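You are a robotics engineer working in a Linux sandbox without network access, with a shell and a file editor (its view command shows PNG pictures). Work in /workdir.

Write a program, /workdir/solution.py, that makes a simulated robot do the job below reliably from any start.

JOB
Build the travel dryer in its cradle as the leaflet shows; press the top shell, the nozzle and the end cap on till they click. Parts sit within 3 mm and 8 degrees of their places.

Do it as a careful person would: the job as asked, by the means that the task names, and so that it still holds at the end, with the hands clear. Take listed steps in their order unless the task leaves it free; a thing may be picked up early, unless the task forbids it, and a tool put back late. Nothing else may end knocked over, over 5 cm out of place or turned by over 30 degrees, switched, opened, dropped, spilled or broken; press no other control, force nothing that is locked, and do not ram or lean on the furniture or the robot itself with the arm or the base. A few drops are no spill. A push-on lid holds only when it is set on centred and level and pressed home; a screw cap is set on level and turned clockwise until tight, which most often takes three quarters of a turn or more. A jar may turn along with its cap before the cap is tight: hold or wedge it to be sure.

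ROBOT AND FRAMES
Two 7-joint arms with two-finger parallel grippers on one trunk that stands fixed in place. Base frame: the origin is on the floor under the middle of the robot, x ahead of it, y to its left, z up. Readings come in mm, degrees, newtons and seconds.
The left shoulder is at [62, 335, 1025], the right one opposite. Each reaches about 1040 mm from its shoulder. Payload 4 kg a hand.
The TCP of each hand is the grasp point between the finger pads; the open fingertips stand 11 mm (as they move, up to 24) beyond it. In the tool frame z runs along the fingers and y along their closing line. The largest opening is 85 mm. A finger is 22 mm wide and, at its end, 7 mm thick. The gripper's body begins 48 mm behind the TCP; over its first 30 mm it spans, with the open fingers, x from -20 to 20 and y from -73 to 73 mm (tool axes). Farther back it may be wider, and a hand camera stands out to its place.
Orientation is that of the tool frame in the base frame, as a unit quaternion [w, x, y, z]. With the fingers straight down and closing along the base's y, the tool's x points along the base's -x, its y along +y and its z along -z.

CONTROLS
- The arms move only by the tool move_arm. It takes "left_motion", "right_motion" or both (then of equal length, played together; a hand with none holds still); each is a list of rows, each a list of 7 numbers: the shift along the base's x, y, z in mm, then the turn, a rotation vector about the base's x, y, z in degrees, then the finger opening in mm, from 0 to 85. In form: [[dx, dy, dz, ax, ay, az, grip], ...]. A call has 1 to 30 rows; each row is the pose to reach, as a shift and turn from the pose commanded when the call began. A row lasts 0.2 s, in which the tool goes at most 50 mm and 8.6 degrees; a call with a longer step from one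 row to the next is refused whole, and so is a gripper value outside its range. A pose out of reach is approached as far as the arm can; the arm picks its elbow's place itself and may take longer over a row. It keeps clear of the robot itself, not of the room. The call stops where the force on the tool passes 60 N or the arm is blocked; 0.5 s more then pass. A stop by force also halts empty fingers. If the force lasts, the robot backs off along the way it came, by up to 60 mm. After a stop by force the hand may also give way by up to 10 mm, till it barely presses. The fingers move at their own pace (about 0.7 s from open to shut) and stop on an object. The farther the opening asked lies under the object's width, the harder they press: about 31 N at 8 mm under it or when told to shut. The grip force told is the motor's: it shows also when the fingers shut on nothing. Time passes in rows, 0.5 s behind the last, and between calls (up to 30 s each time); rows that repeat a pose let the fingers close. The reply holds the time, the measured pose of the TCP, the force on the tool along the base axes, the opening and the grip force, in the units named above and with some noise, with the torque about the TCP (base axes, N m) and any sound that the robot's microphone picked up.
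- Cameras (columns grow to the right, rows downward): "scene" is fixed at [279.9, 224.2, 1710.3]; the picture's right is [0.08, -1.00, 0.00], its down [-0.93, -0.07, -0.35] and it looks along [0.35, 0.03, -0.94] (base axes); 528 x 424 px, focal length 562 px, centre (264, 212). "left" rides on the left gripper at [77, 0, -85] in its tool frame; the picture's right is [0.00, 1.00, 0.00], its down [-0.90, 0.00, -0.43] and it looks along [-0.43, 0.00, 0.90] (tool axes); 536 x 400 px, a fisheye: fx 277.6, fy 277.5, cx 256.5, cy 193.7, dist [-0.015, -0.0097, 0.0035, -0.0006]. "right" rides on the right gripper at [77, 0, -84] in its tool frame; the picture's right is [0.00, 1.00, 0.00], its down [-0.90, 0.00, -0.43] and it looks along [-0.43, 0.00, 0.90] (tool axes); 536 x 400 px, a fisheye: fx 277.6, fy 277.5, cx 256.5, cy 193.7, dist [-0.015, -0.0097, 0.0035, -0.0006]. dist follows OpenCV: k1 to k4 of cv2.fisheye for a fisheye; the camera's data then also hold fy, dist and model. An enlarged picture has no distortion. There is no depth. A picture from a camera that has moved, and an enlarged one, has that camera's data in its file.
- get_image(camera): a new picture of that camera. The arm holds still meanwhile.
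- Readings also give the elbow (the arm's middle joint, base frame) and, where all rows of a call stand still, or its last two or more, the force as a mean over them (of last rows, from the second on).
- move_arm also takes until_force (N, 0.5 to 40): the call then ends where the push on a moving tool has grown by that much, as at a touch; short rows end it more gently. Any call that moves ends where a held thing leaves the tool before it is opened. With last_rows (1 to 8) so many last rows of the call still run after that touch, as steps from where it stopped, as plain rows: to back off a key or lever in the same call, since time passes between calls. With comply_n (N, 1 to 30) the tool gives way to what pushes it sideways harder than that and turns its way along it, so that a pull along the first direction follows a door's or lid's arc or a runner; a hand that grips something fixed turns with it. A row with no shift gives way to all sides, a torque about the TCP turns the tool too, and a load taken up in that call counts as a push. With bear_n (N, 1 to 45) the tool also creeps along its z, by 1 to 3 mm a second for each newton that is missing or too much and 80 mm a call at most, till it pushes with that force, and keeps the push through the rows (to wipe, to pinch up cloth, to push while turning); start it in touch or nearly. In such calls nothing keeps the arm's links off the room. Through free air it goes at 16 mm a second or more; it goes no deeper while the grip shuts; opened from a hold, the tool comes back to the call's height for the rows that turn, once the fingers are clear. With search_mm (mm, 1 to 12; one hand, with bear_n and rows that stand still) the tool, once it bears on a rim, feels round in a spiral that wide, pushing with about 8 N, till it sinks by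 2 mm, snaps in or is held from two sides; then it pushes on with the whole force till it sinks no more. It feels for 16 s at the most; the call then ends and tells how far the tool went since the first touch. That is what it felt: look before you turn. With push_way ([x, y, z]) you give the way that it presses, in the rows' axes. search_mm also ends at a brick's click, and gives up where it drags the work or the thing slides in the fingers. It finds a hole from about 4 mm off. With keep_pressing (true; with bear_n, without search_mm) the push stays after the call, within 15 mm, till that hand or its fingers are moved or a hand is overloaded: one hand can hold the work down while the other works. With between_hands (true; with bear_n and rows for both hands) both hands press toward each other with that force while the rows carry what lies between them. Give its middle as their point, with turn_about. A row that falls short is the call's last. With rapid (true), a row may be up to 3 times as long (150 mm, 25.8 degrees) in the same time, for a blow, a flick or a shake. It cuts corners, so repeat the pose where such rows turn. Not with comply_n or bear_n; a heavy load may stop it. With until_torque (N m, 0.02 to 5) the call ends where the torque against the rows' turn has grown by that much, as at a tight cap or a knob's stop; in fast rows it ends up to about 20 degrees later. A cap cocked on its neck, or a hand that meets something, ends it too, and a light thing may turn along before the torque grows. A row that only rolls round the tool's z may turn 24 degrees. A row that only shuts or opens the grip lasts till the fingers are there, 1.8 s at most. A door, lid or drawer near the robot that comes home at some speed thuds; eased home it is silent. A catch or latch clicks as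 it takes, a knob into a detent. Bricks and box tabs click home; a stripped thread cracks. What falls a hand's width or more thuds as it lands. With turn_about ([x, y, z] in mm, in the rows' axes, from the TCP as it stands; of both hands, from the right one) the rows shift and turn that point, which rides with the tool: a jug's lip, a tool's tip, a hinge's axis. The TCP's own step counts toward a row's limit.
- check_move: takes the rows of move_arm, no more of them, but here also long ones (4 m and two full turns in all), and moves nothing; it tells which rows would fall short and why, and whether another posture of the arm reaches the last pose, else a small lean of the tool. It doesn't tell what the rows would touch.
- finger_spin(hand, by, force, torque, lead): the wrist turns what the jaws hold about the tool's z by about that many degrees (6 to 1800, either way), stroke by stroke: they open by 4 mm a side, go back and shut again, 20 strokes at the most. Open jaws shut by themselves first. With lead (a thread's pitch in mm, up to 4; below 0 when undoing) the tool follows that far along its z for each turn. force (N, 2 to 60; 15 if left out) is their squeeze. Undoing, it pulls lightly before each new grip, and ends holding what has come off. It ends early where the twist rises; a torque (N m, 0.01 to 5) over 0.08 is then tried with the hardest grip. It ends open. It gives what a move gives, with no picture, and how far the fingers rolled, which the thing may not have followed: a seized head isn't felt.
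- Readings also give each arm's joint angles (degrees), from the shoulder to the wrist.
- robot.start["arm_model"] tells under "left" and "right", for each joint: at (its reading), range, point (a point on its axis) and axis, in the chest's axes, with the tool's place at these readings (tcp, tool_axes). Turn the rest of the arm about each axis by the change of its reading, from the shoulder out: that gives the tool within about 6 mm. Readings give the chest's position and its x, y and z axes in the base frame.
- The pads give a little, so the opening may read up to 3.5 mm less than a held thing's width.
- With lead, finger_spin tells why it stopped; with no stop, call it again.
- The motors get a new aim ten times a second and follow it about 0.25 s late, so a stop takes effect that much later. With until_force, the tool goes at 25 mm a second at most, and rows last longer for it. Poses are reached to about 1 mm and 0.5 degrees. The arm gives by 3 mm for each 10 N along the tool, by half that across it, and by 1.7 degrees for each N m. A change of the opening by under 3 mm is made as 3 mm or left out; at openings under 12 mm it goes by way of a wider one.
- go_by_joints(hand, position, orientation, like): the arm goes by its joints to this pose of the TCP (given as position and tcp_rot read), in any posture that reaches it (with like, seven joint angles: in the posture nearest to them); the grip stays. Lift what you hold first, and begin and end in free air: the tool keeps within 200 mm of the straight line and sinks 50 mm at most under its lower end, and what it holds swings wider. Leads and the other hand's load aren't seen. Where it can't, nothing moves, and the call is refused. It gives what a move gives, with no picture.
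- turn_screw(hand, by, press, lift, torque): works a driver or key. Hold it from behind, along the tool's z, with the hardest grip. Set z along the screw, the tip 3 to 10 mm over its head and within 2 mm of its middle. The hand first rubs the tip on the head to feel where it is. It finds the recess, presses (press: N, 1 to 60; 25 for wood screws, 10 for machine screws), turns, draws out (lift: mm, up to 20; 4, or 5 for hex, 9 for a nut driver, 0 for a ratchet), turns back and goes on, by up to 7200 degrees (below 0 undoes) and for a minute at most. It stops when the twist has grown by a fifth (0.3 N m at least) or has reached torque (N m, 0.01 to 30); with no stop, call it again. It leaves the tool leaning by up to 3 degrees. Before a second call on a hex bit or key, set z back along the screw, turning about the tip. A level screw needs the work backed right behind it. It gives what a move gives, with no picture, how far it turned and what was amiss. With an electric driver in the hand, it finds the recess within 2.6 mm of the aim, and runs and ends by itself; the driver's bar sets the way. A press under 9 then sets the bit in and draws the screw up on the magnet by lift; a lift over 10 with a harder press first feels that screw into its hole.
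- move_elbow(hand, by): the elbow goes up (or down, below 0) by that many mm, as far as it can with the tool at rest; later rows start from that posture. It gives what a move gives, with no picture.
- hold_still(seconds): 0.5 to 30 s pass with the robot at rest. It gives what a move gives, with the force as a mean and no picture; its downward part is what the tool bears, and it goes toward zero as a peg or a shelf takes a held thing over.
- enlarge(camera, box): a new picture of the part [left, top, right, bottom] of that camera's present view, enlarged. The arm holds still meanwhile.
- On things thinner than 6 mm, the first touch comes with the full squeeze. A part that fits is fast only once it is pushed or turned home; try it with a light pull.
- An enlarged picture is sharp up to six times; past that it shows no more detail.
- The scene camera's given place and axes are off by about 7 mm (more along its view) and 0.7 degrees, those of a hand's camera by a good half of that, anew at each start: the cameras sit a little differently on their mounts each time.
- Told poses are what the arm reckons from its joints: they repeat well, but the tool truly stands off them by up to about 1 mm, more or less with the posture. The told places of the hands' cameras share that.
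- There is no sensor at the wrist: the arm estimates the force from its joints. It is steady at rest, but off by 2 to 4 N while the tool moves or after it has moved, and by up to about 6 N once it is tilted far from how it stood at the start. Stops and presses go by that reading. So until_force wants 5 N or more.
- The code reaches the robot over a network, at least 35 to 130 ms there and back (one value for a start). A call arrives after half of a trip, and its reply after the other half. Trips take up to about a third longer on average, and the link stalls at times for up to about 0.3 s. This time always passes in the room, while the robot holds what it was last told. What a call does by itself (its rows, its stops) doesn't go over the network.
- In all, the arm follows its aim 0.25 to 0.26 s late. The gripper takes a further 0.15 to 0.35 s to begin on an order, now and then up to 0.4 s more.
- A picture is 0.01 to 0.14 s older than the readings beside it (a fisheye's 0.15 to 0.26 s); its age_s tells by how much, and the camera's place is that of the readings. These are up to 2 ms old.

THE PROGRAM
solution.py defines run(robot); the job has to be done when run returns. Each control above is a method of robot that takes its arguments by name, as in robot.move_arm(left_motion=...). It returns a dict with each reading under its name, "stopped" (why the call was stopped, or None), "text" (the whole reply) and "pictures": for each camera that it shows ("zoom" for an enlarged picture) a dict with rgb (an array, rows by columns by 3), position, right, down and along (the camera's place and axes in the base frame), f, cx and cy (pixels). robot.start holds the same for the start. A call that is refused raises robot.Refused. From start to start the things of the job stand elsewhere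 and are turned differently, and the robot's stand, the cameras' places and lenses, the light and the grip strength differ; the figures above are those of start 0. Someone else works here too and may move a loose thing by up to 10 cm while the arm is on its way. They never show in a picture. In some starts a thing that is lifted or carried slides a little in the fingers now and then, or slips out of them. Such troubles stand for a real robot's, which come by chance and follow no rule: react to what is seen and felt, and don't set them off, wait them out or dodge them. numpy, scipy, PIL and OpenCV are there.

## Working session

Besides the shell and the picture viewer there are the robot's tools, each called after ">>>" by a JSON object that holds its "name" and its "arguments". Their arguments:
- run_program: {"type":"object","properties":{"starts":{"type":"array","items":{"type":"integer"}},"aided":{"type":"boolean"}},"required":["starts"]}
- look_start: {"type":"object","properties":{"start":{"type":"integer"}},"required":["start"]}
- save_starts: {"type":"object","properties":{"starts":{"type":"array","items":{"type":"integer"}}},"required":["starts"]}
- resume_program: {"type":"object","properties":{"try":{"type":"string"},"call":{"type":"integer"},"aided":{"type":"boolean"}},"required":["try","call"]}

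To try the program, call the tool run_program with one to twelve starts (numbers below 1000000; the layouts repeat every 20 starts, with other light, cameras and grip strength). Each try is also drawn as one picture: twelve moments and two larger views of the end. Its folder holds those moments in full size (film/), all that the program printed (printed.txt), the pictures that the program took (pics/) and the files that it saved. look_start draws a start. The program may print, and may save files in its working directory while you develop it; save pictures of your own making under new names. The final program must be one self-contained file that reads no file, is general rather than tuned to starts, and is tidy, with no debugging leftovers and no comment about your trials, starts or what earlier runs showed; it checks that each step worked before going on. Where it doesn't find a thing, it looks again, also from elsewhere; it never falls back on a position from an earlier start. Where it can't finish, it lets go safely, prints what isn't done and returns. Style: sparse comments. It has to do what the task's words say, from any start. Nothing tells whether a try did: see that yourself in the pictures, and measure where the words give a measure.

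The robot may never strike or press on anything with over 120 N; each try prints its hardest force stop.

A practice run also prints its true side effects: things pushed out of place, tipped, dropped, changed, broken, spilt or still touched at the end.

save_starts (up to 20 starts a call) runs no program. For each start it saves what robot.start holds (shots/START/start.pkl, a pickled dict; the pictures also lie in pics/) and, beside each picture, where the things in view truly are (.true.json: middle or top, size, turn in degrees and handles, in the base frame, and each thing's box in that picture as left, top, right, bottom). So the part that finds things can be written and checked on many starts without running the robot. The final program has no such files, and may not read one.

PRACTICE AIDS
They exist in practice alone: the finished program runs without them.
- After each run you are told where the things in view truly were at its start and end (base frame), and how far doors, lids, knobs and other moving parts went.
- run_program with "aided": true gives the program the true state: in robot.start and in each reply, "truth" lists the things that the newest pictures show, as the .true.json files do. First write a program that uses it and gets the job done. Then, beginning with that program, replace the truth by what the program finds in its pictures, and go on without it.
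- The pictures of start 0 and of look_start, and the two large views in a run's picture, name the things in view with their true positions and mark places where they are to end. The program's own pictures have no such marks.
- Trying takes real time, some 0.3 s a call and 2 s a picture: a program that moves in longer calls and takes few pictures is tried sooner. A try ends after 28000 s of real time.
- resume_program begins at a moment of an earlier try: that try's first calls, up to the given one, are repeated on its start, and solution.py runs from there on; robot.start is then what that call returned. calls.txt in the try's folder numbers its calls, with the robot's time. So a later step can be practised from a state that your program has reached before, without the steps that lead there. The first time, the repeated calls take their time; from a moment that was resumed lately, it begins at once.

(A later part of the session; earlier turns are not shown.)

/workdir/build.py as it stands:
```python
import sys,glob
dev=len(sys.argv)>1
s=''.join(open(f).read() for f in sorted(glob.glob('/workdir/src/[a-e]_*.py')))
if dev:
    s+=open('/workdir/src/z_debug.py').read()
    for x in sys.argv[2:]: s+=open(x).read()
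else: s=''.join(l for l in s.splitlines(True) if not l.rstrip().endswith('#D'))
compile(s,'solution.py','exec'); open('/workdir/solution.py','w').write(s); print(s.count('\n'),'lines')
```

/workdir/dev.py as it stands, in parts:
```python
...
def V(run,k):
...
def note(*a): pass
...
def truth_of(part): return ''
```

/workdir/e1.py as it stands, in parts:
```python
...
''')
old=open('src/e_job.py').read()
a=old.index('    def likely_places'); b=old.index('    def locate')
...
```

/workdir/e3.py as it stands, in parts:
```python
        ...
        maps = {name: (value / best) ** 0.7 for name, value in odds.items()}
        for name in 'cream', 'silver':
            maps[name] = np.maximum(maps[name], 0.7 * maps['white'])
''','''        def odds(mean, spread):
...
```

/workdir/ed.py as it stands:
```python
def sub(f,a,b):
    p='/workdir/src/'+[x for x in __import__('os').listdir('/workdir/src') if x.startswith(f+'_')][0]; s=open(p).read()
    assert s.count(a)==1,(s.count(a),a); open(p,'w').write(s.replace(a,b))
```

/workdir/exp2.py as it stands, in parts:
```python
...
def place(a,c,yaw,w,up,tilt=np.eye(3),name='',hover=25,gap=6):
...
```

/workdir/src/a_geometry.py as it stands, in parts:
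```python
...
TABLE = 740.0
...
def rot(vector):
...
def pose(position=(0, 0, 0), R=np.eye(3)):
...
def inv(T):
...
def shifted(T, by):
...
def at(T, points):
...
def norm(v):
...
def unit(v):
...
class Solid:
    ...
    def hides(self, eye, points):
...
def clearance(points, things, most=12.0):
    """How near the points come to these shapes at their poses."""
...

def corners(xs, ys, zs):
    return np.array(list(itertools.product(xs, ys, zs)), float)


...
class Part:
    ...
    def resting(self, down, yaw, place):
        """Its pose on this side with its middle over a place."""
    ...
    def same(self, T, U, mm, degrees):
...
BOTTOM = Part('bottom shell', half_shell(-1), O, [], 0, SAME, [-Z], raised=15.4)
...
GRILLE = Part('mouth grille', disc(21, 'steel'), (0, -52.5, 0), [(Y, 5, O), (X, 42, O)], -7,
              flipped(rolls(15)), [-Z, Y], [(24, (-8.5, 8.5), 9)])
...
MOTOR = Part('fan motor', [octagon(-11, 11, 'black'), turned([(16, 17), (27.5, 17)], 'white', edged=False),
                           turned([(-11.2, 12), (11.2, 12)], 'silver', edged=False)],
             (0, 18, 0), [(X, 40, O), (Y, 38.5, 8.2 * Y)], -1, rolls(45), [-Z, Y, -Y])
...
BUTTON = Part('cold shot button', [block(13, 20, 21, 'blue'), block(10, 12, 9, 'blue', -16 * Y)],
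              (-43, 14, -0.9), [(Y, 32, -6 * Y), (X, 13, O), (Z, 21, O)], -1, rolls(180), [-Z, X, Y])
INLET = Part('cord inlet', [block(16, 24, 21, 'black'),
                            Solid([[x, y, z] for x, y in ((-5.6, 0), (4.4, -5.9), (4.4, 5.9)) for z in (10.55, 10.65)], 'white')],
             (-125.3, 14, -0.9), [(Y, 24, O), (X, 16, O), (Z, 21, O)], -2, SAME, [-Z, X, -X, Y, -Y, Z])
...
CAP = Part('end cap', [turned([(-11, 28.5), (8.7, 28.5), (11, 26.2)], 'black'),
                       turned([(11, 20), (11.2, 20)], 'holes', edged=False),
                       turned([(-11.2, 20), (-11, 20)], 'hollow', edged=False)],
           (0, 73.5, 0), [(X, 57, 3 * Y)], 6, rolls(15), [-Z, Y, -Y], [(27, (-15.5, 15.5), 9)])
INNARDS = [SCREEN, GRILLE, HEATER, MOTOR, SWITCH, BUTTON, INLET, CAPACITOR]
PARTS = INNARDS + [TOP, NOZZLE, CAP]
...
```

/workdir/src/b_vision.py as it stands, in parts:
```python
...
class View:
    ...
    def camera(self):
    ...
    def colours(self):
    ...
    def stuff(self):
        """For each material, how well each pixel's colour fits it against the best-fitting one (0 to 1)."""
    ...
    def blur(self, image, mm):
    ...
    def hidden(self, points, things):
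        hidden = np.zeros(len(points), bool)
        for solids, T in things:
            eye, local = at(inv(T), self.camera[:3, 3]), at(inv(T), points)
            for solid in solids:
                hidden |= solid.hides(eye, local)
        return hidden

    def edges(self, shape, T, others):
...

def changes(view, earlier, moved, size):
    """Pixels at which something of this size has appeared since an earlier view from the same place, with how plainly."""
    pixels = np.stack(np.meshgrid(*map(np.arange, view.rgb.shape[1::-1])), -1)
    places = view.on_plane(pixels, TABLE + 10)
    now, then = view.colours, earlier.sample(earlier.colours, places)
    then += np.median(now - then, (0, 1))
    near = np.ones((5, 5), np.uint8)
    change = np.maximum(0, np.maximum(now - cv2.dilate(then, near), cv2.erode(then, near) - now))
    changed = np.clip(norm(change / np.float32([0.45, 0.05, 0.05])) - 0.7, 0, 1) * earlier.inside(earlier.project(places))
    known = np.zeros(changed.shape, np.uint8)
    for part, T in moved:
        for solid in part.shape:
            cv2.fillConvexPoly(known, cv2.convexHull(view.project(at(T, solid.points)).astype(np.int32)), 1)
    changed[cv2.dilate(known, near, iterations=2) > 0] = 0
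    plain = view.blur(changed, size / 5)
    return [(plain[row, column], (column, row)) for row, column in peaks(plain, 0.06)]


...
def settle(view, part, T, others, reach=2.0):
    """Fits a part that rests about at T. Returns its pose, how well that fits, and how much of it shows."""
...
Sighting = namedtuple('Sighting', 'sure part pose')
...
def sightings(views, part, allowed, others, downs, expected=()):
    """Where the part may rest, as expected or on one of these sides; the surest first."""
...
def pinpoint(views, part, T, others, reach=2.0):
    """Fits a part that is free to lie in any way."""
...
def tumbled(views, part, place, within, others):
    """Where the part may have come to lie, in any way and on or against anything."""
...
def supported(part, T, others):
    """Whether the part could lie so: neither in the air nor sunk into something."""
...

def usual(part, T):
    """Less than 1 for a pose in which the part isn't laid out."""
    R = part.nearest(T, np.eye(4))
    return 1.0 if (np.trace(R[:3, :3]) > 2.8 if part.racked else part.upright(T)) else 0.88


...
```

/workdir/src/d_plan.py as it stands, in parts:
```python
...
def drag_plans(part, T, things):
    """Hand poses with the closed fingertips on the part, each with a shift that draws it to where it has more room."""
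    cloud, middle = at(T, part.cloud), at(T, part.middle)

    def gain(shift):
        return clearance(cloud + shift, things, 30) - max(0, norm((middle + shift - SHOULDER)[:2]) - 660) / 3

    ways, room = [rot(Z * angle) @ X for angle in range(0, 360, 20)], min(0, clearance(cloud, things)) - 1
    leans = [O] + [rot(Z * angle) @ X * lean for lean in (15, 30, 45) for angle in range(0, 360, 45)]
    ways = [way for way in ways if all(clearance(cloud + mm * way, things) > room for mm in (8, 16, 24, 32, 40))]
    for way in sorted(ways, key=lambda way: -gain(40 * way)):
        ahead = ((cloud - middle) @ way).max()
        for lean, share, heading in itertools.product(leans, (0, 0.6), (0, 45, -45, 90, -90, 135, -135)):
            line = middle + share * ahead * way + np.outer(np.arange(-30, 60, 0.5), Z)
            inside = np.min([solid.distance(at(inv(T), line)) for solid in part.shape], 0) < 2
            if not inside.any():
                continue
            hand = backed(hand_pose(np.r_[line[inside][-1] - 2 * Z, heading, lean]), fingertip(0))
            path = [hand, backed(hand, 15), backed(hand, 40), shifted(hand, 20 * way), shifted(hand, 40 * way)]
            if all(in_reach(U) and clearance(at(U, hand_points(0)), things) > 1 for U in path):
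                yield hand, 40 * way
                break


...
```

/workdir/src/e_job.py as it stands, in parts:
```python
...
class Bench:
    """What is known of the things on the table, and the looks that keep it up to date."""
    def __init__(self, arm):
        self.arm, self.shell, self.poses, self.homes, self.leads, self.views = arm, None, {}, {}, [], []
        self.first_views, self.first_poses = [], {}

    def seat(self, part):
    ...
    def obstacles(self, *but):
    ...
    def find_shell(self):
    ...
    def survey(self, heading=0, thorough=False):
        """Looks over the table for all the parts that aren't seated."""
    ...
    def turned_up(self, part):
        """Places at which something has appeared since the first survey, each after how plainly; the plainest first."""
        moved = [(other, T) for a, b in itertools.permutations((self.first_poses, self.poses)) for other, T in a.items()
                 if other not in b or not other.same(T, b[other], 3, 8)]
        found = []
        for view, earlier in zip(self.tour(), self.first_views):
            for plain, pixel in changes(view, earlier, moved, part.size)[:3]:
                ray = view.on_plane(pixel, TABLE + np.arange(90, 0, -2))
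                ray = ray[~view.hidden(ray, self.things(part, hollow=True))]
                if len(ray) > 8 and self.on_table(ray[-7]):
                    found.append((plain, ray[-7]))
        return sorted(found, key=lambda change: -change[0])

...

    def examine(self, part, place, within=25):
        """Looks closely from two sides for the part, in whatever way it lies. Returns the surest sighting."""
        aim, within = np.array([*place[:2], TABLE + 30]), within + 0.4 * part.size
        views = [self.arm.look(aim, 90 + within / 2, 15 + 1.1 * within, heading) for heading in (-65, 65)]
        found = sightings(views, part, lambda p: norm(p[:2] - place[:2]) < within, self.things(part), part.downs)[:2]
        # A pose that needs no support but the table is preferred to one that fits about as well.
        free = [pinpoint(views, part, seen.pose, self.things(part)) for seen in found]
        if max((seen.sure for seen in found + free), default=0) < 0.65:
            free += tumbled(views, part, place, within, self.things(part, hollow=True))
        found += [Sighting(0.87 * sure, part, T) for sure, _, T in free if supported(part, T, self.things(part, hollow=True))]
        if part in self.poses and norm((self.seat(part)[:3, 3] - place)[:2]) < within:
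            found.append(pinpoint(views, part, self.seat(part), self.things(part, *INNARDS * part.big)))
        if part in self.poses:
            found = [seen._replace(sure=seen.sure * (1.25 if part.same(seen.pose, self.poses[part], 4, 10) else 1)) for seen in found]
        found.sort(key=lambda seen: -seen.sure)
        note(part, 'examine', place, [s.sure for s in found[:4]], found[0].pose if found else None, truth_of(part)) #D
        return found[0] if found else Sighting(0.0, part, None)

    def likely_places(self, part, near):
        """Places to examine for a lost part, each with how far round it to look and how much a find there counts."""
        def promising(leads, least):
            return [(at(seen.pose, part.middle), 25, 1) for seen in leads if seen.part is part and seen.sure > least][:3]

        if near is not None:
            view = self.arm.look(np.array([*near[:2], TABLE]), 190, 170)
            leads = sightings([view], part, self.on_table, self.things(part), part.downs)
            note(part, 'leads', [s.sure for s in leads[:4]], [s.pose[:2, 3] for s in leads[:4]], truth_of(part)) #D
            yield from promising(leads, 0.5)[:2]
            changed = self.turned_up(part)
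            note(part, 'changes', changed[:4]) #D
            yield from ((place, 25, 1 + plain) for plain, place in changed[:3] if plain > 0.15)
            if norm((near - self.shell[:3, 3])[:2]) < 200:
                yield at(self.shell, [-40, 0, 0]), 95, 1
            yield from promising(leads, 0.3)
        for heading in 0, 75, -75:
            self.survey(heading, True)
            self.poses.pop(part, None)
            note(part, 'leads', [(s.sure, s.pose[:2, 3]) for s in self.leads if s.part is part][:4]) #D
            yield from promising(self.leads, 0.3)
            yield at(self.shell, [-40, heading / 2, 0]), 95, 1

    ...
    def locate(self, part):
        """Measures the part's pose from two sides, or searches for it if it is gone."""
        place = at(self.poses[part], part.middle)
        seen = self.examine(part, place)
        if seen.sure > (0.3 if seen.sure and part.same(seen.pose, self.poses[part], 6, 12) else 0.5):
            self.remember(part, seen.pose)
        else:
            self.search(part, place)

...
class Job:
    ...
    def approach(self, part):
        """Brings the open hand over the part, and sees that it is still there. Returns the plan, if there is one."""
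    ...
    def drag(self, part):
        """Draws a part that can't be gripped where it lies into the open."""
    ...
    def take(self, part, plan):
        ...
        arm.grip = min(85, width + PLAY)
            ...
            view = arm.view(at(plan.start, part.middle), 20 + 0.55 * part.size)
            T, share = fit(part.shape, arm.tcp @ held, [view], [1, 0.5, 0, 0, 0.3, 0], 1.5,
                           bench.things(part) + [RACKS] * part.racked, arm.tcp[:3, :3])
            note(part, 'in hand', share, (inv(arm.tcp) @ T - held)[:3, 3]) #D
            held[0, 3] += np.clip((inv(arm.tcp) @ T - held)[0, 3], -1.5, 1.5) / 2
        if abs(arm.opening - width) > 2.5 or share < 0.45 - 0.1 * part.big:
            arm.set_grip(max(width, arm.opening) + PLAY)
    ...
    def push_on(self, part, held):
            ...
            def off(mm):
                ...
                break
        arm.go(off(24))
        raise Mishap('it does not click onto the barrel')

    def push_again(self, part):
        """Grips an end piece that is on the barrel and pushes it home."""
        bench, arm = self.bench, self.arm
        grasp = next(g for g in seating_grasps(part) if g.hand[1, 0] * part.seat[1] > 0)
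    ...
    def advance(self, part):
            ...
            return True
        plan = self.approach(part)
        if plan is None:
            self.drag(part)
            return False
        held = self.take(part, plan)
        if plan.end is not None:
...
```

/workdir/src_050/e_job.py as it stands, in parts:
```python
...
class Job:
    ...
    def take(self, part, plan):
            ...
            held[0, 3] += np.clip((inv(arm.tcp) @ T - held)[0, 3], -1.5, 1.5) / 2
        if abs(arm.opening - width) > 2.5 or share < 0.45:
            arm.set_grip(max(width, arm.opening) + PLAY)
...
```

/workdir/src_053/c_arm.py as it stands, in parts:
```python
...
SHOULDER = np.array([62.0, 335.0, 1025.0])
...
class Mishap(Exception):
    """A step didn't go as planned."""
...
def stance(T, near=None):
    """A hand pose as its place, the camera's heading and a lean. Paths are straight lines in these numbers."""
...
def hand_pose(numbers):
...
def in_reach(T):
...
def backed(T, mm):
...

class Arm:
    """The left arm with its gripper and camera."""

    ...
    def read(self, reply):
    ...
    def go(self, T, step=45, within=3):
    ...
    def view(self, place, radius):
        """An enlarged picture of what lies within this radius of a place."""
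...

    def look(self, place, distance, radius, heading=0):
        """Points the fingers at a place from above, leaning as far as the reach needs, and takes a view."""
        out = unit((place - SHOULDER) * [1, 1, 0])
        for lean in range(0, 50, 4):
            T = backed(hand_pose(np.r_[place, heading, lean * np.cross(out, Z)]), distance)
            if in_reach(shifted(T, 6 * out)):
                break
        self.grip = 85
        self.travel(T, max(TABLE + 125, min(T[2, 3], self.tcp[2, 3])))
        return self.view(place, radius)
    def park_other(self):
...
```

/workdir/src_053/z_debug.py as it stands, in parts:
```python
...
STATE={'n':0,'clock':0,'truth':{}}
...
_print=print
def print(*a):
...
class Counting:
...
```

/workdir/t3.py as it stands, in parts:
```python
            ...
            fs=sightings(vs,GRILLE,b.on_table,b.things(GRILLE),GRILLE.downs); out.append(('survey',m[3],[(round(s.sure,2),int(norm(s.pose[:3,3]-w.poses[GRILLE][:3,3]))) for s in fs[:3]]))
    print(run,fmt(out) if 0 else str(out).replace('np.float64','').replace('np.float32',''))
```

```bash
cd /workdir && cat > e5.py <<'EOF'
from ed import sub
sub('e','''[view], [1, 0.5, 0, 0, 0.3, 0], 1.5,
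''','''[view], [1, 0.5, 3 * part.big, 0, 0.3, 0], 1.5 + 1.5 * part.big,
''')
sub('e','share < 0.45 - 0.1 * part.big:','share < 0.45:')
# colours
sub('b','''        for name in 'cream', 'silver':
''','''        glare = np.clip((self.rgb.min(2) - 160) / 25, 0, 1) * (self.colours[..., 0] > 0.3)
        maps['white'] = np.maximum(maps['white'], glare)
        maps['black'] = np.maximum(maps['black'], 0.7 * maps['coil'] * (self.colours[..., 0] < -0.6))
        for name in 'cream', 'silver':
''')
# hidden as a free function
sub('b','''        hidden = np.zeros(len(points), bool)
        for solids, T in things:
            eye, local = at(inv(T), self.camera[:3, 3]), at(inv(T), points)
            for solid in solids:
                hidden |= solid.hides(eye, local)
        return hidden
''','''        return hidden(self.camera[:3, 3], points, things)
''')
sub('a','''def corners(xs, ys, zs):''','''def hidden(eye, points, things):
    covered = np.zeros(len(points), bool)
    for shape, T in things:
        local = at(inv(T), eye), at(inv(T), points)
        for solid in shape:
            covered |= solid.hides(*local)
    return covered


def corners(xs, ys, zs):''')
# changes
sub('b','''def changes(view, earlier, moved, size):
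    """Pixels at which something of this size has appeared since an earlier view from the same place, with how plainly."""''',
'''def changes(view, earlier, moved, part):
    """Pixels at which something like the part has appeared since an earlier view from the same place, with how plainly."""''')
sub('b','''    for part, T in moved:
        for solid in part.shape:
            cv2.fillConvexPoly''','''    for other, T in moved:
        for solid in other.shape:
            cv2.fillConvexPoly''')
sub('b','''    plain = view.blur(changed, size / 5)
''','''    plain = view.blur(changed * np.max([view.stuff[solid.stuff] for solid in part.shape], 0), part.size / 5)
''')
sub('e','changes(view, earlier, moved, part.size)','changes(view, earlier, moved, part)')
# phantoms inside other parts
sub('b','''def usual(part, T):''','''def pierced(part, T, others):
    """Whether other things would run through the part."""
    return any(clearance(at(U, solid.spots), [(part.shape, T)]) < -4 for shape, U in others for solid in shape)


def usual(part, T):''')
# looks
sub('c','''    def look(self, place, distance, radius, heading=0):
        """Points the fingers at a place from above, leaning as far as the reach needs, and takes a view."""
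        out = unit((place - SHOULDER) * [1, 1, 0])
        for lean in range(0, 50, 4):
            T = backed(hand_pose(np.r_[place, heading, lean * np.cross(out, Z)]), distance)
            if in_reach(shifted(T, 6 * out)):
                break
        self.grip = 85
''','''    def look(self, place, distance, radius, heading=0, slant=0):
        T, self.grip = lookout(place, distance, heading, slant), 85
''')
sub('c','''class Arm:
''','''def lookout(place, distance, heading, slant):
    """A pose that points the fingers at a place, slanting to the camera's side, and leaning as far as the reach needs."""
    out = unit((place - SHOULDER) * [1, 1, 0])
    for lean in range(0, 50, 4):
        T = backed(hand_pose(np.r_[place, heading, lean * np.cross(out, Z) + rot(Z * heading) @ Y * slant]), distance)
        if in_reach(shifted(T, 6 * out)):
            break
    return T


class Arm:
''')
old=open('src/e_job.py').read()
a=old.index('    def examine'); b=old.index('    def likely_places')
new='''    def look_round(self, part, place, within):
        """Takes two close views of a place, from sides on which nothing hides it."""
        aim, distance = np.array([*place[:2], min(place[2] + 10, TABLE + 30)]), 90 + within / 2
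        points = place + corners((-6, 6), (-6, 6), (0, 6))
        things = self.things(part, hollow=True)

        def hiddenness(side):
            T = lookout(aim, distance, *side)
            return hidden(at(T, self.arm.eye[:3, 3]), points, things).mean() + side[1] / 100 + (not in_reach(T))

        sides = sorted([(-65, 0), (65, 0), (-150, 22), (150, 22), (-105, 24), (105, 24), (-60, 26), (60, 26)], key=hiddenness)
        return [self.arm.look(aim, distance, 15 + 1.1 * within, *side) for side in sorted(sides[:2])]

    def trust(self, part, T):
        """Favours the pose in which the part was last known, unless the hand has gone for it there in vain."""
        tries = sum(other is part and norm(at(T, part.middle) - place) < 10 for other, place in self.attempts)
        return 0.85 ** tries if tries or part not in self.poses or not part.same(T, self.poses[part], 5, 12) else 1.3

    def examine(self, part, place, within=25):
        """Looks closely for the part, in whatever way it lies. Returns the surest sighting."""
        within += 0.4 * part.size
        views = self.look_round(part, place, within)
        found = sightings(views, part, lambda p: norm(p[:2] - place[:2]) < within, self.things(part), part.downs)[:2]
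        # A pose that needs no support but the table is preferred to one that fits about as well.
        free = [pinpoint(views, part, seen.pose, self.things(part)) for seen in found]
        if max((seen.sure for seen in found + free), default=0) < 0.65:
            free += tumbled(views, part, place, within, self.things(part, hollow=True))
        found += [Sighting(0.87 * sure, part, T) for sure, _, T in free if supported(part, T, self.things(part, hollow=True))]
        found = [seen for seen in found if part.big or not pierced(part, seen.pose, self.things(part, BOTTOM))]
        if part in self.poses and norm((self.seat(part)[:3, 3] - place)[:2]) < within:
            found.append(pinpoint(views, part, self.seat(part), self.things(part, *INNARDS * part.big)))
        found = sorted((Sighting(sure * self.trust(part, T), part, T) for sure, _, T in found), key=lambda seen: -seen.sure)
        note(part, 'examine', place, [s.sure for s in found[:4]], found[0].pose if found else None, truth_of(part)) #D
        return found[0] if found else Sighting(0.0, part, None)

'''
open('src/e_job.py','w').write(old[:a]+new+old[b:])
sub('e','''        self.first_views, self.first_poses = [], {}
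''','''        self.first_views, self.first_poses, self.attempts = [], {}, []
''')
sub('e','''        if seen.sure > (0.3 if seen.sure and part.same(seen.pose, self.poses[part], 6, 12) else 0.5):
''','''        if seen.sure > (0.35 if seen.sure and self.trust(part, seen.pose) > 1 else 0.5):
''')
sub('e','''        plan = self.approach(part)
        if plan is None:
            self.drag(part)
''','''        plan = self.approach(part)
        bench.attempts.append((part, at(bench.poses[part], part.middle)))
        if plan is None:
            self.drag(part)
''')
sub('e','''                yield at(self.shell, [-40, 0, 0]), 95, 1
''','''                yield at(self.shell, [-40, 0, 0]), 95, 1
                yield from ((at(self.shell, [-45, y, -40]), 60, 1) for y in (24, 4))
''')
sub('e','''        arm.go(off(24))
        raise Mishap('it does not click onto the barrel')
''','''        arm.go(off(24))
        if part is CAP and not entered:
            # Its two sides look much alike; if it doesn't even start onto the barrel, it is the wrong way round.
            self.taken_from = part, self.taken_from[1] @ pose(R=rot(Z * 180)), self.taken_from[2]
        raise Mishap('it does not click onto the barrel')
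''')
sub('d','for lean in (15, 30, 45) for','for lean in (15, 30, 45, 60) for')
EOF
python3 e5.py
cat > t11.py <<'EOF'
exec(open('dev.py').read())
import time
class FA: pass
v=V('054_start50',5); T=pose([584,-27,750.5],rot(Z*183)); print(settle(v,INLET,T,[])[1:])
b=Bench(FA()); b.shell=v.shell
print([(round(s.sure,2),s.pose[:3,3].round()) for s in sightings([V('054_start50',k) for k in (3,4,5)],INLET,b.on_table,b.things(),INLET.downs[:1])[:3]])
for run,ks,k0,part in ('053_start41',(17,18,19),12,GRILLE),('054_start46',(41,42,43),41,BUTTON),('054_start51',(27,28,29),27,MOTOR),('054_start50',(54,55,56),54,INLET):
    vs=[V(run,k) for k in ks]
    b=Bench(FA()); b.shell=vs[0].shell; b.first_views=[V(run,k) for k in (3,4,5)]; b.first_poses=dict(V(run,6).poses); b.poses=dict(V(run,k0).poses); b.poses.pop(part,None)
    b.tour=lambda: vs
    print(run,[(round(float(p),2),q.round()) for p,q in b.turned_up(part)[:4]])
b=Bench(FA()); v=V('054_start46',41); b.shell=v.shell; b.poses=v.poses; b.arm.eye=pose([77,0,-85]); b.arm.look=lambda *a:a[3:]
for p in [-45,24,-40],[-45,4,-40],[-40,0,0],[-31,29,-38],[0,18,0],[-100,80,-35],[50,0,-35],[-125,14,0],[80,200,-35]: print(p,b.look_round(BUTTON,at(b.shell,p),40))
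T=BUTTON.resting(X,0,np.array([712,322,0.])); T=BUTTON.resting(X,-4,np.array([712,328,0.]))
t=time.time(); d=next(drag_plans(BUTTON,T,b.obstacles(BUTTON)),None); print(d and (stance(d[0]),d[1]),time.time()-t)
EOF
python3 t11.py | sed 's/np.float64//g;s/array//g'
```

```text
((0.6137702391452948), (1.0))
[((0.61), ([585., -27., 750.])), ((0.54), ([584., -28., 750.])), ((0.46), ([585., -28., 750.]))]
053_start41 [(0.43, ([738., 218., 780.])), (0.15, ([643., 240., 798.]))]
054_start46 [(0.17, ([703., 326., 754.]))]
054_start51 [(0.93, ([739., 324., 778.])), (0.69, ([734., 312., 780.])), (0.16, ([639., 288., 798.]))]
054_start50 [(0.14, ([666., -56., 754.])), (0.06, ([544., 341., 754.]))]
[-45, 24, -40] [(105, 24), (150, 22)]
[-45, 4, -40] [(-105, 24), (-65, 0)]
[-40, 0, 0] [(-65, 0), (65, 0)]
[-31, 29, -38] [(65, 0), (150, 22)]
[0, 18, 0] [(-65, 0), (65, 0)]
[-100, 80, -35] [(-65, 0), (65, 0)]
[50, 0, -35] [(-65, 0), (65, 0)]
[-125, 14, 0] [(-65, 0), (65, 0)]
[80, 200, -35] [(-65, 0), (65, 0)]
None 6.7529284954071045
```

```bash
cd /workdir && cat > x4.py <<'EOF'

def run(robot):
    job=Job(Counting(robot)); bench=job.bench
    job.arm.park_other(); bench.find_shell(); bench.survey()
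    first=dict(bench.poses); out=[]
    for part in PARTS:
        try: job.approach(part)
        except Exception as e: out.append(f'{part.name} {e}'); continue
        t=STATE['truth'].get({'nozzle':'slim nozzle'}.get(part.name,part.name))
        def err(T):
            P=at(T,part.points); return norm((P.min(0)+P.max(0))/2-t['centre'])
        e0=err(first[part]) if part in first else 999; e=err(bench.poses[part]); note(part,'ERR',e0,e)
        if e>4 or e0>7: out.append(f'{part.name} {e0:.0f} {e:.0f}')
    _print(out)
EOF
python3 build.py dev x4.py; (timeout 1500 python3 tp.py 2 120 r > tp2.txt 2>&1 &)
```

```text
1784 lines
```

>>> {"name": "run_program", "arguments": {"starts": [100,101,102,103,104,105,106,107,108,109,110,111], "aided": true}}

```text
start 100: the program ran to its end; ended at 140 s after 98 calls; force stops 0; side effects: none; picture: runs/055_start100/film.png
truly, at the start (base frame, mm): heater middle [750.0, 412.0, 760.0], turned -168.0 degrees; fan motor middle [773.0, 499.0, 760.0], turned -85.0 degrees; mouth grille middle [682.0, 420.0, 761.0], turned 0.0 degrees; intake screen middle [682.0, 500.0, 764.0], turned 0.0 degrees; cold shot button middle [608.0, -9.0, 750.0], turned -133.0 degrees; switch block middle [567.0, 216.0, 750.0], turned 95.0 degrees; capacitor middle [568.0, 270.0, 750.0], turned -33.0 degrees; cord inlet middle [803.0, 296.0, 750.0], turned 40.0 degrees; top shell middle [713.0, 110.0, 763.0], turned -100.0 degrees; slim nozzle middle [596.0, 410.0, 766.0], turned 90.0 degrees; end cap middle [595.0, 511.0, 769.0], turned 180.0 degrees; bottom shell middle [690.0, 293.0, 771.0], turned -90.0 degrees
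truly, at the end (base frame, mm): heater middle [750.0, 412.0, 760.0], turned -168.0 degrees; fan motor middle [746.0, 514.0, 760.0], turned -83.0 degrees; mouth grille middle [682.0, 420.0, 761.0], turned 0.0 degrees; intake screen middle [682.0, 500.0, 764.0], turned 0.0 degrees; cold shot button middle [608.0, -9.0, 750.0], turned -133.0 degrees; switch block middle [567.0, 216.0, 750.0], turned 95.0 degrees; capacitor middle [568.0, 270.0, 750.0], turned -33.0 degrees; cord inlet middle [803.0, 296.0, 750.0], turned 40.0 degrees; top shell middle [713.0, 110.0, 763.0], turned -100.0 degrees; slim nozzle middle [596.0, 410.0, 766.0], turned 90.0 degrees; end cap middle [595.0, 511.0, 769.0], turned 180.0 degrees; bottom shell middle [690.0, 293.0, 771.0], turned -90.0 degrees; travel dryer leaflet middle [933.0, 301.0, 873.0], turned -90.0 degrees; little funnel middle [703.0, -416.0, 762.0], turned -90.0 degrees
['fan motor 34 1', 'top shell 12 11']

start 101: the program ran to its end; ended at 123 s after 84 calls; force stops 0; side effects: none; picture: runs/055_start101/film.png
truly, at the start (base frame, mm): heater middle [756.0, 403.0, 760.0], turned -159.0 degrees; fan motor middle [790.0, 475.0, 760.0], turned -79.0 degrees; mouth grille middle [682.0, 370.0, 761.0], turned 0.0 degrees; intake screen middle [682.0, 450.0, 764.0], turned 0.0 degrees; cold shot button middle [615.0, -80.0, 750.0], turned -176.0 degrees; switch block middle [559.0, 145.0, 750.0], turned 84.0 degrees; capacitor middle [620.0, -14.0, 750.0], turned -62.0 degrees; cord inlet middle [583.0, 61.0, 750.0], turned 150.0 degrees; top shell middle [730.0, 48.0, 763.0], turned -90.0 degrees; slim nozzle middle [596.0, 360.0, 766.0], turned 90.0 degrees; end cap middle [595.0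, 461.0, 769.0], turned 180.0 degrees; bottom shell middle [690.0, 243.0, 771.0], turned -90.0 degrees; square lotion bottle middle [708.0, -533.0, 779.0], turned -82.0 degrees; little funnel middle [703.0, -466.0, 762.0], turned -90.0 degrees; square spray bottle middle [788.0, -533.0, 779.0], turned -82.0 degrees; kit caddy middle [738.0, -671.0, 754.0], turned -90.0 degrees
truly, at the end (base frame, mm): heater middle [756.0, 403.0, 760.0], turned -159.0 degrees; fan motor middle [790.0, 475.0, 760.0], turned -79.0 degrees; mouth grille middle [682.0, 370.0, 761.0], turned 0.0 degrees; intake screen middle [682.0, 450.0, 764.0], turned 0.0 degrees; cold shot button middle [615.0, -80.0, 750.0], turned -176.0 degrees; switch block middle [559.0, 145.0, 750.0], turned 84.0 degrees; capacitor middle [620.0, -14.0, 750.0], turned -62.0 degrees; cord inlet middle [583.0, 61.0, 750.0], turned 150.0 degrees; top shell middle [730.0, 48.0, 763.0], turned -90.0 degrees; slim nozzle middle [596.0, 360.0, 766.0], turned 90.0 degrees; end cap middle [595.0, 461.0, 769.0], turned 180.0 degrees; bottom shell middle [690.0, 243.0, 771.0], turned -90.0 degrees; travel dryer leaflet middle [940.0, 261.0, 873.0], turned -91.0 degrees; filter cap middle [728.0, -238.0, 884.0], turned -25.0 degrees; little funnel middle [703.0, -466.0, 762.0], turned -90.0 degrees
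[]

start 102: the program ran to its end; ended at 133 s after 79 calls; force stops 0; side effects: none; picture: runs/055_start102/film.png
truly, at the start (base frame, mm): heater middle [757.0, 365.0, 760.0], turned 176.0 degrees; fan motor middle [825.0, 482.0, 760.0], turned -107.0 degrees; mouth grille middle [682.0, 370.0, 761.0], turned 0.0 degrees; intake screen middle [682.0, 450.0, 764.0], turned 0.0 degrees; cold shot button middle [579.0, -29.0, 750.0], turned -77.0 degrees; switch block middle [570.0, 87.0, 750.0], turned 125.0 degrees; capacitor middle [554.0, 234.0, 750.0], turned 53.0 degrees; cord inlet middle [818.0, 235.0, 750.0], turned -66.0 degrees; top shell middle [731.0, 69.0, 763.0], turned -86.0 degrees; slim nozzle middle [596.0, 360.0, 766.0], turned 90.0 degrees; end cap middle [595.0, 461.0, 769.0], turned 180.0 degrees; bottom shell middle [690.0, 243.0, 771.0], turned -90.0 degrees
truly, at the end (base frame, mm): heater middle [757.0, 365.0, 760.0], turned 176.0 degrees; fan motor middle [825.0, 482.0, 760.0], turned -107.0 degrees; mouth grille middle [682.0, 370.0, 761.0], turned 0.0 degrees; intake screen middle [682.0, 450.0, 764.0], turned 0.0 degrees; cold shot button middle [579.0, -29.0, 750.0], turned -77.0 degrees; switch block middle [570.0, 87.0, 750.0], turned 125.0 degrees; capacitor middle [554.0, 234.0, 750.0], turned 53.0 degrees; cord inlet middle [818.0, 235.0, 750.0], turned -66.0 degrees; top shell middle [731.0, 69.0, 763.0], turned -86.0 degrees; slim nozzle middle [596.0, 360.0, 766.0], turned 90.0 degrees; end cap middle [595.0, 461.0, 769.0], turned 180.0 degrees; bottom shell middle [690.0, 243.0, 771.0], turned -90.0 degrees; travel dryer leaflet middle [943.0, 224.0, 873.0], turned -90.0 degrees;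 filter cap middle [728.0, -238.0, 884.0], turned -25.0 degrees; lint basket middle [728.0, -238.0, 883.0], turned -90.0 degrees
['switch block 7 7']

start 103: the program crashed; ended at 26 s after 15 calls; force stops 0; side effects: none; picture: runs/055_start103/film.png
truly, at the start (base frame, mm): heater middle [766.0, 425.0, 760.0], turned 152.0 degrees; fan motor middle [830.0, 521.0, 760.0], turned -130.0 degrees; mouth grille middle [682.0, 420.0, 761.0], turned 0.0 degrees; intake screen middle [682.0, 500.0, 764.0], turned 0.0 degrees; cold shot button middle [623.0, 182.0, 750.0], turned -84.0 degrees; switch block middle [568.0, 178.0, 750.0], turned 60.0 degrees; capacitor middle [593.0, 11.0, 750.0], turned -13.0 degrees; cord inlet middle [562.0, 288.0, 750.0], turned 100.0 degrees; top shell middle [730.0, 98.0, 763.0], turned -90.0 degrees; slim nozzle middle [596.0, 410.0, 766.0], turned 90.0 degrees; end cap middle [595.0, 511.0, 769.0], turned 180.0 degrees; new fan middle [668.0, -53.0, 752.0], turned -90.0 degrees; filter cap middle [728.0, -188.0, 884.0], turned -25.0 degrees; bottom shell middle [690.0, 293.0, 771.0], turned -90.0 degrees; blow-dryer body middle [749.0, -142.0, 813.0], turned -25.0 degrees
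truly, at the end (base frame, mm): heater middle [766.0, 425.0, 760.0], turned 152.0 degrees; fan motor middle [830.0, 521.0, 760.0], turned -130.0 degrees; mouth grille middle [682.0, 420.0, 761.0], turned 0.0 degrees; intake screen middle [682.0, 500.0, 764.0], turned 0.0 degrees; cold shot button middle [623.0, 182.0, 750.0], turned -84.0 degrees; switch block middle [568.0, 178.0, 750.0], turned 60.0 degrees; capacitor middle [593.0, 11.0, 750.0], turned -13.0 degrees; cord inlet middle [562.0, 288.0, 750.0], turned 100.0 degrees; top shell middle [730.0, 98.0, 763.0], turned -90.0 degrees; slim nozzle middle [596.0, 410.0, 766.0], turned 90.0 degrees; end cap middle [595.0, 511.0, 769.0], turned 180.0 degrees; bottom shell middle [690.0, 293.0, 771.0], turned -90.0 degrees; new fan middle [668.0, -53.0, 752.0], turned -90.0 degrees; travel dryer leaflet middle [939.0, 255.0, 873.0], turned -91.0 degrees; filter cap middle [728.0, -188.0, 884.0], turned -25.0 degrees; blow-dryer body middle [749.0, -142.0, 813.0], turned -25.0 degrees
Traceback (most recent call last):
  File "solution.py", line 1774, in run
    job.arm.park_other(); bench.find_shell(); bench.survey()
                                              ~~~~~~~~~~~~^^
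  File "solution.py", line 1172, in survey
    self.views = self.views[:not thorough] + self.tour(heading, thorough)
                                             ~~~~~~~~~^^^^^^^^^^^^^^^^^^^
  File "solution.py", line 1168, in tour
    return [self.arm.look(at(self.shell, [x, y, TABLE - self.shell[2, 3]]), 220, 175, heading) for x, y in places]
            ~~~~~~~~~~~~~^^^^^^^^^^^^^^^^^^^^^^^^^^^^^^^^^^^^^^^^^^^^^^^^^^^^^^^^^^^^^^^^^^^^^
  File "solution.py", line 886, in look
    self.travel(T, max(TABLE + 125, min(T[2, 3], self.tcp[2, 3])))
    ~~~~~~~~~~~^^^^^^^^^^^^^^^^^^^^^^^^^^^^^^^^^^^^^^^^^^^^^^^^^^^
  File "solution.py", line 858, in travel
    self.go(U, step)
    ~~~~~~~^^^^^^^^^
  File "solution.py", line 841, in go
    raise Mishap(f'the hand fell short ({stopped or "out of reach"})')
<run_path>.Mishap: the hand fell short (out of reach)

start 104: the program ran to its end; ended at 141 s after 87 calls; force stops 0; side effects: none; picture: runs/055_start104/film.png
truly, at the start (base frame, mm): heater middle [781.0, 482.0, 760.0], turned 179.0 degrees; fan motor middle [836.0, 578.0, 760.0], turned -118.0 degrees; mouth grille middle [682.0, 470.0, 761.0], turned 0.0 degrees; intake screen middle [682.0, 550.0, 764.0], turned 0.0 degrees; cold shot button middle [683.0, 255.0, 750.0], turned -94.0 degrees; switch block middle [577.0, 178.0, 750.0], turned -156.0 degrees; capacitor middle [613.0, 116.0, 750.0], turned 12.0 degrees; cord inlet middle [559.0, 314.0, 750.0], turned 19.0 degrees; top shell middle [730.0, 148.0, 763.0], turned -90.0 degrees; slim nozzle middle [596.0, 460.0, 766.0], turned 90.0 degrees; end cap middle [595.0, 561.0, 769.0], turned 180.0 degrees; new fan middle [668.0, -3.0, 752.0], turned -90.0 degrees; filter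 cap middle [728.0, -138.0, 884.0], turned -25.0 degrees; lint basket middle [728.0, -138.0, 883.0], turned -90.0 degrees; bottom shell middle [690.0, 343.0, 771.0], turned -90.0 degrees
truly, at the end (base frame, mm): heater middle [781.0, 482.0, 760.0], turned 179.0 degrees; fan motor middle [836.0, 578.0, 760.0], turned -118.0 degrees; mouth grille middle [682.0, 470.0, 761.0], turned 0.0 degrees; intake screen middle [682.0, 550.0, 764.0], turned 0.0 degrees; cold shot button middle [683.0, 255.0, 750.0], turned -94.0 degrees; switch block middle [577.0, 178.0, 750.0], turned -156.0 degrees; capacitor middle [613.0, 116.0, 750.0], turned 12.0 degrees; cord inlet middle [559.0, 314.0, 750.0], turned 19.0 degrees; top shell middle [730.0, 148.0, 763.0], turned -90.0 degrees; slim nozzle middle [596.0, 460.0, 766.0], turned 90.0 degrees; end cap middle [595.0, 561.0, 769.0], turned 180.0 degrees; bottom shell middle [690.0, 343.0, 771.0], turned -90.0 degrees; travel dryer leaflet middle [934.0, 325.0, 873.0], turned -91.0 degrees; square lotion bottle middle [708.0, -433.0, 779.0], turned -82.0 degrees
[]

start 105: the program ran to its end; ended at 152 s after 91 calls; force stops 0; side effects: none; picture: runs/055_start105/film.png
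truly, at the start (base frame, mm): heater middle [794.0, 542.0, 760.0], turned -171.0 degrees; fan motor middle [784.0, 610.0, 760.0], turned -96.0 degrees; mouth grille middle [682.0, 520.0, 761.0], turned 0.0 degrees; intake screen middle [682.0, 600.0, 764.0], turned 0.0 degrees; cold shot button middle [573.0, 418.0, 750.0], turned -72.0 degrees; switch block middle [604.0, 254.0, 750.0], turned 74.0 degrees; capacitor middle [590.0, 100.0, 750.0], turned 131.0 degrees; cord inlet middle [565.0, 197.0, 750.0], turned 96.0 degrees; top shell middle [734.0, 195.0, 763.0], turned -92.0 degrees; slim nozzle middle [596.0, 510.0, 766.0], turned 90.0 degrees; end cap middle [595.0, 611.0, 769.0], turned 180.0 degrees; bottom shell middle [690.0, 393.0, 771.0], turned -90.0 degrees; filter cap middle [728.0, -88.0, 884.0], turned -25.0 degrees; lint basket middle [728.0, -88.0, 883.0], turned -90.0 degrees; new fan middle [668.0, 47.0, 752.0], turned -90.0 degrees; blow-dryer body middle [750.0, -42.0, 813.0], turned -25.0 degrees
truly, at the end (base frame, mm): heater middle [794.0, 542.0, 760.0], turned -171.0 degrees; fan motor middle [784.0, 610.0, 760.0], turned -96.0 degrees; mouth grille middle [682.0, 520.0, 761.0], turned 0.0 degrees; intake screen middle [682.0, 600.0, 764.0], turned 0.0 degrees; cold shot button middle [573.0, 418.0, 750.0], turned -72.0 degrees; switch block middle [604.0, 254.0, 750.0], turned 74.0 degrees; capacitor middle [590.0, 100.0, 750.0], turned 131.0 degrees; cord inlet middle [565.0, 197.0, 750.0], turned 96.0 degrees; top shell middle [734.0, 195.0, 763.0], turned -92.0 degrees; slim nozzle middle [596.0, 510.0, 766.0], turned 90.0 degrees; end cap middle [595.0, 611.0, 769.0], turned 180.0 degrees; bottom shell middle [690.0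, 393.0, 771.0], turned -90.0 degrees; travel dryer leaflet middle [935.0, 395.0, 873.0], turned -90.0 degrees
['top shell 4 4']

start 106: the program ran to its end; ended at 147 s after 97 calls; force stops 0; side effects: none; picture: runs/055_start106/film.png
truly, at the start (base frame, mm): heater middle [775.0, 420.0, 760.0], turned -174.0 degrees; fan motor middle [789.0, 495.0, 760.0], turned -135.0 degrees; mouth grille middle [682.0, 420.0, 761.0], turned 0.0 degrees; intake screen middle [682.0, 500.0, 764.0], turned 0.0 degrees; cold shot button middle [562.0, 160.0, 750.0], turned 40.0 degrees; switch block middle [552.0, 91.0, 750.0], turned 113.0 degrees; capacitor middle [604.0, 108.0, 750.0], turned -20.0 degrees; cord inlet middle [605.0, 37.0, 750.0], turned 83.0 degrees; top shell middle [730.0, 98.0, 763.0], turned -90.0 degrees; slim nozzle middle [596.0, 410.0, 766.0], turned 90.0 degrees; end cap middle [595.0, 511.0, 769.0], turned 180.0 degrees; bottom shell middle [690.0, 293.0, 771.0], turned -90.0 degrees; filter cap middle [728.0, -188.0, 884.0], turned -25.0 degrees; new fan middle [668.0, -53.0, 752.0], turned -90.0 degrees
truly, at the end (base frame, mm): heater middle [775.0, 420.0, 760.0], turned -174.0 degrees; fan motor middle [789.0, 495.0, 760.0], turned -135.0 degrees; mouth grille middle [682.0, 420.0, 761.0], turned 0.0 degrees; intake screen middle [682.0, 500.0, 764.0], turned 0.0 degrees; cold shot button middle [562.0, 160.0, 750.0], turned 40.0 degrees; switch block middle [552.0, 91.0, 750.0], turned 113.0 degrees; capacitor middle [604.0, 108.0, 750.0], turned -20.0 degrees; cord inlet middle [605.0, 37.0, 750.0], turned 83.0 degrees; top shell middle [730.0, 98.0, 763.0], turned -90.0 degrees; slim nozzle middle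 [596.0, 410.0, 766.0], turned 90.0 degrees; end cap middle [595.0, 511.0, 769.0], turned 180.0 degrees; bottom shell middle [690.0, 293.0, 771.0], turned -90.0 degrees; travel dryer leaflet middle [938.0, 336.0, 873.0], turned -92.0 degrees; little funnel middle [703.0, -416.0, 762.0], turned -90.0 degrees
['switch block 5 4']

start 107: the program ran to its end; ended at 127 s after 78 calls; force stops 0; side effects: none; picture: runs/055_start107/film.png
truly, at the start (base frame, mm): heater middle [775.0, 369.0, 760.0], turned 169.0 degrees; fan motor middle [752.0, 445.0, 760.0], turned -117.0 degrees; mouth grille middle [682.0, 370.0, 761.0], turned 0.0 degrees; intake screen middle [682.0, 450.0, 764.0], turned 0.0 degrees; cold shot button middle [543.0, 254.0, 750.0], turned 90.0 degrees; switch block middle [567.0, 71.0, 750.0], turned -127.0 degrees; capacitor middle [577.0, 281.0, 750.0], turned 67.0 degrees; cord inlet middle [614.0, -78.0, 750.0], turned 40.0 degrees; top shell middle [703.0, 73.0, 759.0], turned -92.0 degrees; slim nozzle middle [596.0, 360.0, 766.0], turned 90.0 degrees; end cap middle [595.0, 461.0, 769.0], turned 180.0 degrees; bottom shell middle [690.0, 243.0, 771.0], turned -90.0 degrees; new fan middle [668.0, -103.0, 752.0], turned -90.0 degrees
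truly, at the end (base frame, mm): heater middle [775.0, 369.0, 760.0], turned 169.0 degrees; fan motor middle [752.0, 445.0, 760.0], turned -117.0 degrees; mouth grille middle [682.0, 370.0, 761.0], turned 0.0 degrees; intake screen middle [682.0, 450.0, 764.0], turned 0.0 degrees; cold shot button middle [543.0, 254.0, 750.0], turned 90.0 degrees; switch block middle [567.0, 71.0, 750.0], turned -127.0 degrees; capacitor middle [577.0, 281.0, 750.0], turned 67.0 degrees; cord inlet middle [614.0, -78.0, 750.0], turned 40.0 degrees; top shell middle [703.0, 73.0, 759.0], turned -92.0 degrees; slim nozzle middle [596.0, 360.0, 766.0], turned 90.0 degrees; end cap middle [595.0, 461.0, 769.0], turned 180.0 degrees; bottom shell middle [690.0, 243.0, 771.0], turned -90.0 degrees; travel dryer leaflet middle [935.0, 245.0, 873.0], turned -90.0 degrees; filter cap middle [728.0, -238.0, 884.0], turned -25.0 degrees
['switch block 8 7']

start 108: the program ran to its end; ended at 124 s after 78 calls; force stops 0; side effects: none; picture: runs/055_start108/film.png
truly, at the start (base frame, mm): heater middle [764.0, 365.0, 760.0], turned 162.0 degrees; fan motor middle [776.0, 487.0, 760.0], turned -103.0 degrees; mouth grille middle [682.0, 370.0, 761.0], turned 0.0 degrees; intake screen middle [682.0, 450.0, 764.0], turned 0.0 degrees; cold shot button middle [811.0, 300.0, 750.0], turned 79.0 degrees; switch block middle [687.0, 408.0, 750.0], turned 50.0 degrees; capacitor middle [540.0, 218.0, 750.0], turned -166.0 degrees; cord inlet middle [575.0, -1.0, 750.0], turned -68.0 degrees; top shell middle [706.0, 38.0, 763.0], turned -97.0 degrees; slim nozzle middle [596.0, 360.0, 766.0], turned 90.0 degrees; end cap middle [595.0, 461.0, 769.0], turned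 180.0 degrees; new fan middle [668.0, -103.0, 752.0], turned -90.0 degrees; filter cap middle [728.0, -238.0, 884.0], turned -25.0 degrees
truly, at the end (base frame, mm): heater middle [764.0, 365.0, 760.0], turned 162.0 degrees; fan motor middle [776.0, 487.0, 760.0], turned -103.0 degrees; mouth grille middle [682.0, 370.0, 761.0], turned 0.0 degrees; intake screen middle [682.0, 450.0, 764.0], turned 0.0 degrees; cold shot button middle [811.0, 300.0, 750.0], turned 79.0 degrees; switch block middle [687.0, 408.0, 750.0], turned 50.0 degrees; capacitor middle [540.0, 218.0, 750.0], turned -166.0 degrees; cord inlet middle [575.0, -1.0, 750.0], turned -68.0 degrees; top shell middle [706.0, 38.0, 763.0], turned -97.0 degrees; slim nozzle middle [596.0, 360.0, 766.0], turned 90.0 degrees; end cap middle [595.0, 461.0, 769.0], turned 180.0 degrees; bottom shell middle [690.0, 243.0, 771.0], turned -90.0 degrees; travel dryer leaflet middle [938.0, 205.0, 873.0], turned -89.0 degrees; filter cap middle [728.0, -238.0, 884.0], turned -25.0 degrees
['switch block 5 5', 'top shell 6 6']

start 109: the program ran to its end; ended at 133 s after 88 calls; force stops 0; side effects: none; picture: runs/055_start109/film.png
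truly, at the start (base frame, mm): heater middle [787.0, 416.0, 760.0], turned 163.0 degrees; fan motor middle [775.0, 529.0, 760.0], turned -91.0 degrees; mouth grille middle [682.0, 420.0, 761.0], turned 0.0 degrees; intake screen middle [682.0, 500.0, 764.0], turned 0.0 degrees; cold shot button middle [560.0, 63.0, 750.0], turned -164.0 degrees; switch block middle [566.0, 343.0, 750.0], turned 122.0 degrees; capacitor middle [743.0, -5.0, 750.0], turned -83.0 degrees; cord inlet middle [608.0, 88.0, 750.0], turned 162.0 degrees; top shell middle [730.0, 98.0, 763.0], turned -90.0 degrees; slim nozzle middle [596.0, 410.0, 766.0], turned 90.0 degrees; end cap middle [595.0, 511.0, 769.0], turned 180.0 degrees; filter cap middle [728.0, -188.0, 884.0], turned -25.0 degrees
truly, at the end (base frame, mm): heater middle [787.0, 416.0, 760.0], turned 163.0 degrees; fan motor middle [775.0, 529.0, 760.0], turned -91.0 degrees; mouth grille middle [682.0, 420.0, 761.0], turned 0.0 degrees; intake screen middle [682.0, 500.0, 764.0], turned 0.0 degrees; cold shot button middle [560.0, 63.0, 750.0], turned -164.0 degrees; switch block middle [566.0, 343.0, 750.0], turned 122.0 degrees; capacitor middle [743.0, -5.0, 750.0], turned -83.0 degrees; cord inlet middle [608.0, 88.0, 750.0], turned 162.0 degrees; top shell middle [730.0, 98.0, 763.0], turned -90.0 degrees; slim nozzle middle [596.0, 410.0, 766.0], turned 90.0 degrees; end cap middle [595.0, 511.0, 769.0], turned 180.0 degrees; bottom shell middle [690.0, 293.0, 771.0], turned -90.0 degrees; travel dryer leaflet middle [933.0, 294.0, 873.0], turned -91.0 degrees; little funnel middle [703.0, -416.0, 762.0], turned -90.0 degrees
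['switch block 7 5']

start 110: the program ran to its end; ended at 133 s after 84 calls; force stops 0; side effects: none; picture: runs/055_start110/film.png
truly, at the start (base frame, mm): heater middle [784.0, 428.0, 760.0], turned 177.0 degrees; fan motor middle [770.0, 512.0, 760.0], turned -116.0 degrees; mouth grille middle [682.0, 420.0, 761.0], turned 0.0 degrees; intake screen middle [682.0, 500.0, 764.0], turned 0.0 degrees; cold shot button middle [698.0, 464.0, 750.0], turned -133.0 degrees; switch block middle [554.0, 259.0, 750.0], turned 174.0 degrees; capacitor middle [596.0, 185.0, 750.0], turned 82.0 degrees; cord inlet middle [584.0, -27.0, 750.0], turned 93.0 degrees; top shell middle [723.0, 79.0, 763.0], turned -86.0 degrees; slim nozzle middle [596.0, 410.0, 766.0], turned 90.0 degrees; end cap middle [595.0, 511.0, 769.0], turned 180.0 degrees; bottom shell middle [690.0, 293.0, 771.0], turned -90.0 degrees; new fan middle [668.0, -53.0, 752.0], turned -90.0 degrees; filter cap middle [728.0, -188.0, 884.0], turned -25.0 degrees
truly, at the end (base frame, mm): heater middle [784.0, 428.0, 760.0], turned 177.0 degrees; fan motor middle [770.0, 512.0, 760.0], turned -116.0 degrees; mouth grille middle [682.0, 420.0, 761.0], turned 0.0 degrees; intake screen middle [682.0, 500.0, 764.0], turned 0.0 degrees; cold shot button middle [698.0, 464.0, 750.0], turned -133.0 degrees; switch block middle [554.0, 259.0, 750.0], turned 174.0 degrees; capacitor middle [596.0, 185.0, 750.0], turned 82.0 degrees; cord inlet middle [584.0, -27.0, 750.0], turned 93.0 degrees; top shell middle [723.0, 79.0, 763.0], turned -86.0 degrees; slim nozzle middle [596.0, 410.0, 766.0], turned 90.0 degrees; end cap middle [595.0, 511.0, 769.0], turned 180.0 degrees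; bottom shell middle [690.0, 293.0, 771.0], turned -90.0 degrees; travel dryer leaflet middle [941.0, 284.0, 873.0], turned -91.0 degrees; little funnel middle [703.0, -416.0, 762.0], turned -90.0 degrees
['top shell 2 5']

start 111: the program ran to its end; ended at 135 s after 86 calls; force stops 0; side effects: none; picture: runs/055_start111/film.png
truly, at the start (base frame, mm): heater middle [791.0, 440.0, 760.0], turned 154.0 degrees; fan motor middle [754.0, 515.0, 760.0], turned -95.0 degrees; mouth grille middle [682.0, 420.0, 761.0], turned 0.0 degrees; intake screen middle [682.0, 500.0, 764.0], turned 0.0 degrees; cold shot button middle [608.0, 114.0, 750.0], turned 62.0 degrees; switch block middle [589.0, 179.0, 750.0], turned -169.0 degrees; capacitor middle [572.0, 332.0, 750.0], turned -86.0 degrees; cord inlet middle [577.0, 58.0, 750.0], turned 46.0 degrees; top shell middle [733.0, 107.0, 761.0], turned -4.0 degrees; slim nozzle middle [596.0, 410.0, 766.0], turned 90.0 degrees; end cap middle [595.0, 511.0, 769.0], turned 180.0 degrees; square lotion bottle middle [708.0, -483.0, 779.0], turned -82.0 degrees; little funnel middle [703.0, -416.0, 762.0], turned -90.0 degrees; square spray bottle middle [788.0, -483.0, 779.0], turned -82.0 degrees; bottom shell middle [690.0, 293.0, 771.0], turned -90.0 degrees; square shampoo bottle middle [788.0, -416.0, 779.0], turned -82.0 degrees
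truly, at the end (base frame, mm): heater middle [791.0, 440.0, 760.0], turned 154.0 degrees; fan motor middle [754.0, 515.0, 760.0], turned -95.0 degrees; mouth grille middle [682.0, 420.0, 761.0], turned 0.0 degrees; intake screen middle [682.0, 500.0, 764.0], turned 0.0 degrees; cold shot button middle [608.0, 114.0, 750.0], turned 62.0 degrees; switch block middle [589.0, 179.0, 750.0], turned -169.0 degrees; capacitor middle [572.0, 332.0, 750.0], turned -86.0 degrees; cord inlet middle [577.0, 58.0, 750.0], turned 46.0 degrees; top shell middle [733.0, 107.0, 761.0], turned -4.0 degrees; slim nozzle middle [596.0, 410.0, 766.0], turned 90.0 degrees; end cap middle [595.0, 511.0, 769.0], turned 180.0 degrees; bottom shell middle [690.0, 293.0, 771.0], turned -90.0 degrees; travel dryer leaflet middle [943.0, 302.0, 873.0], turned -89.0 degrees; little funnel middle [703.0, -416.0, 762.0], turned -90.0 degrees
['top shell 105 5']
```

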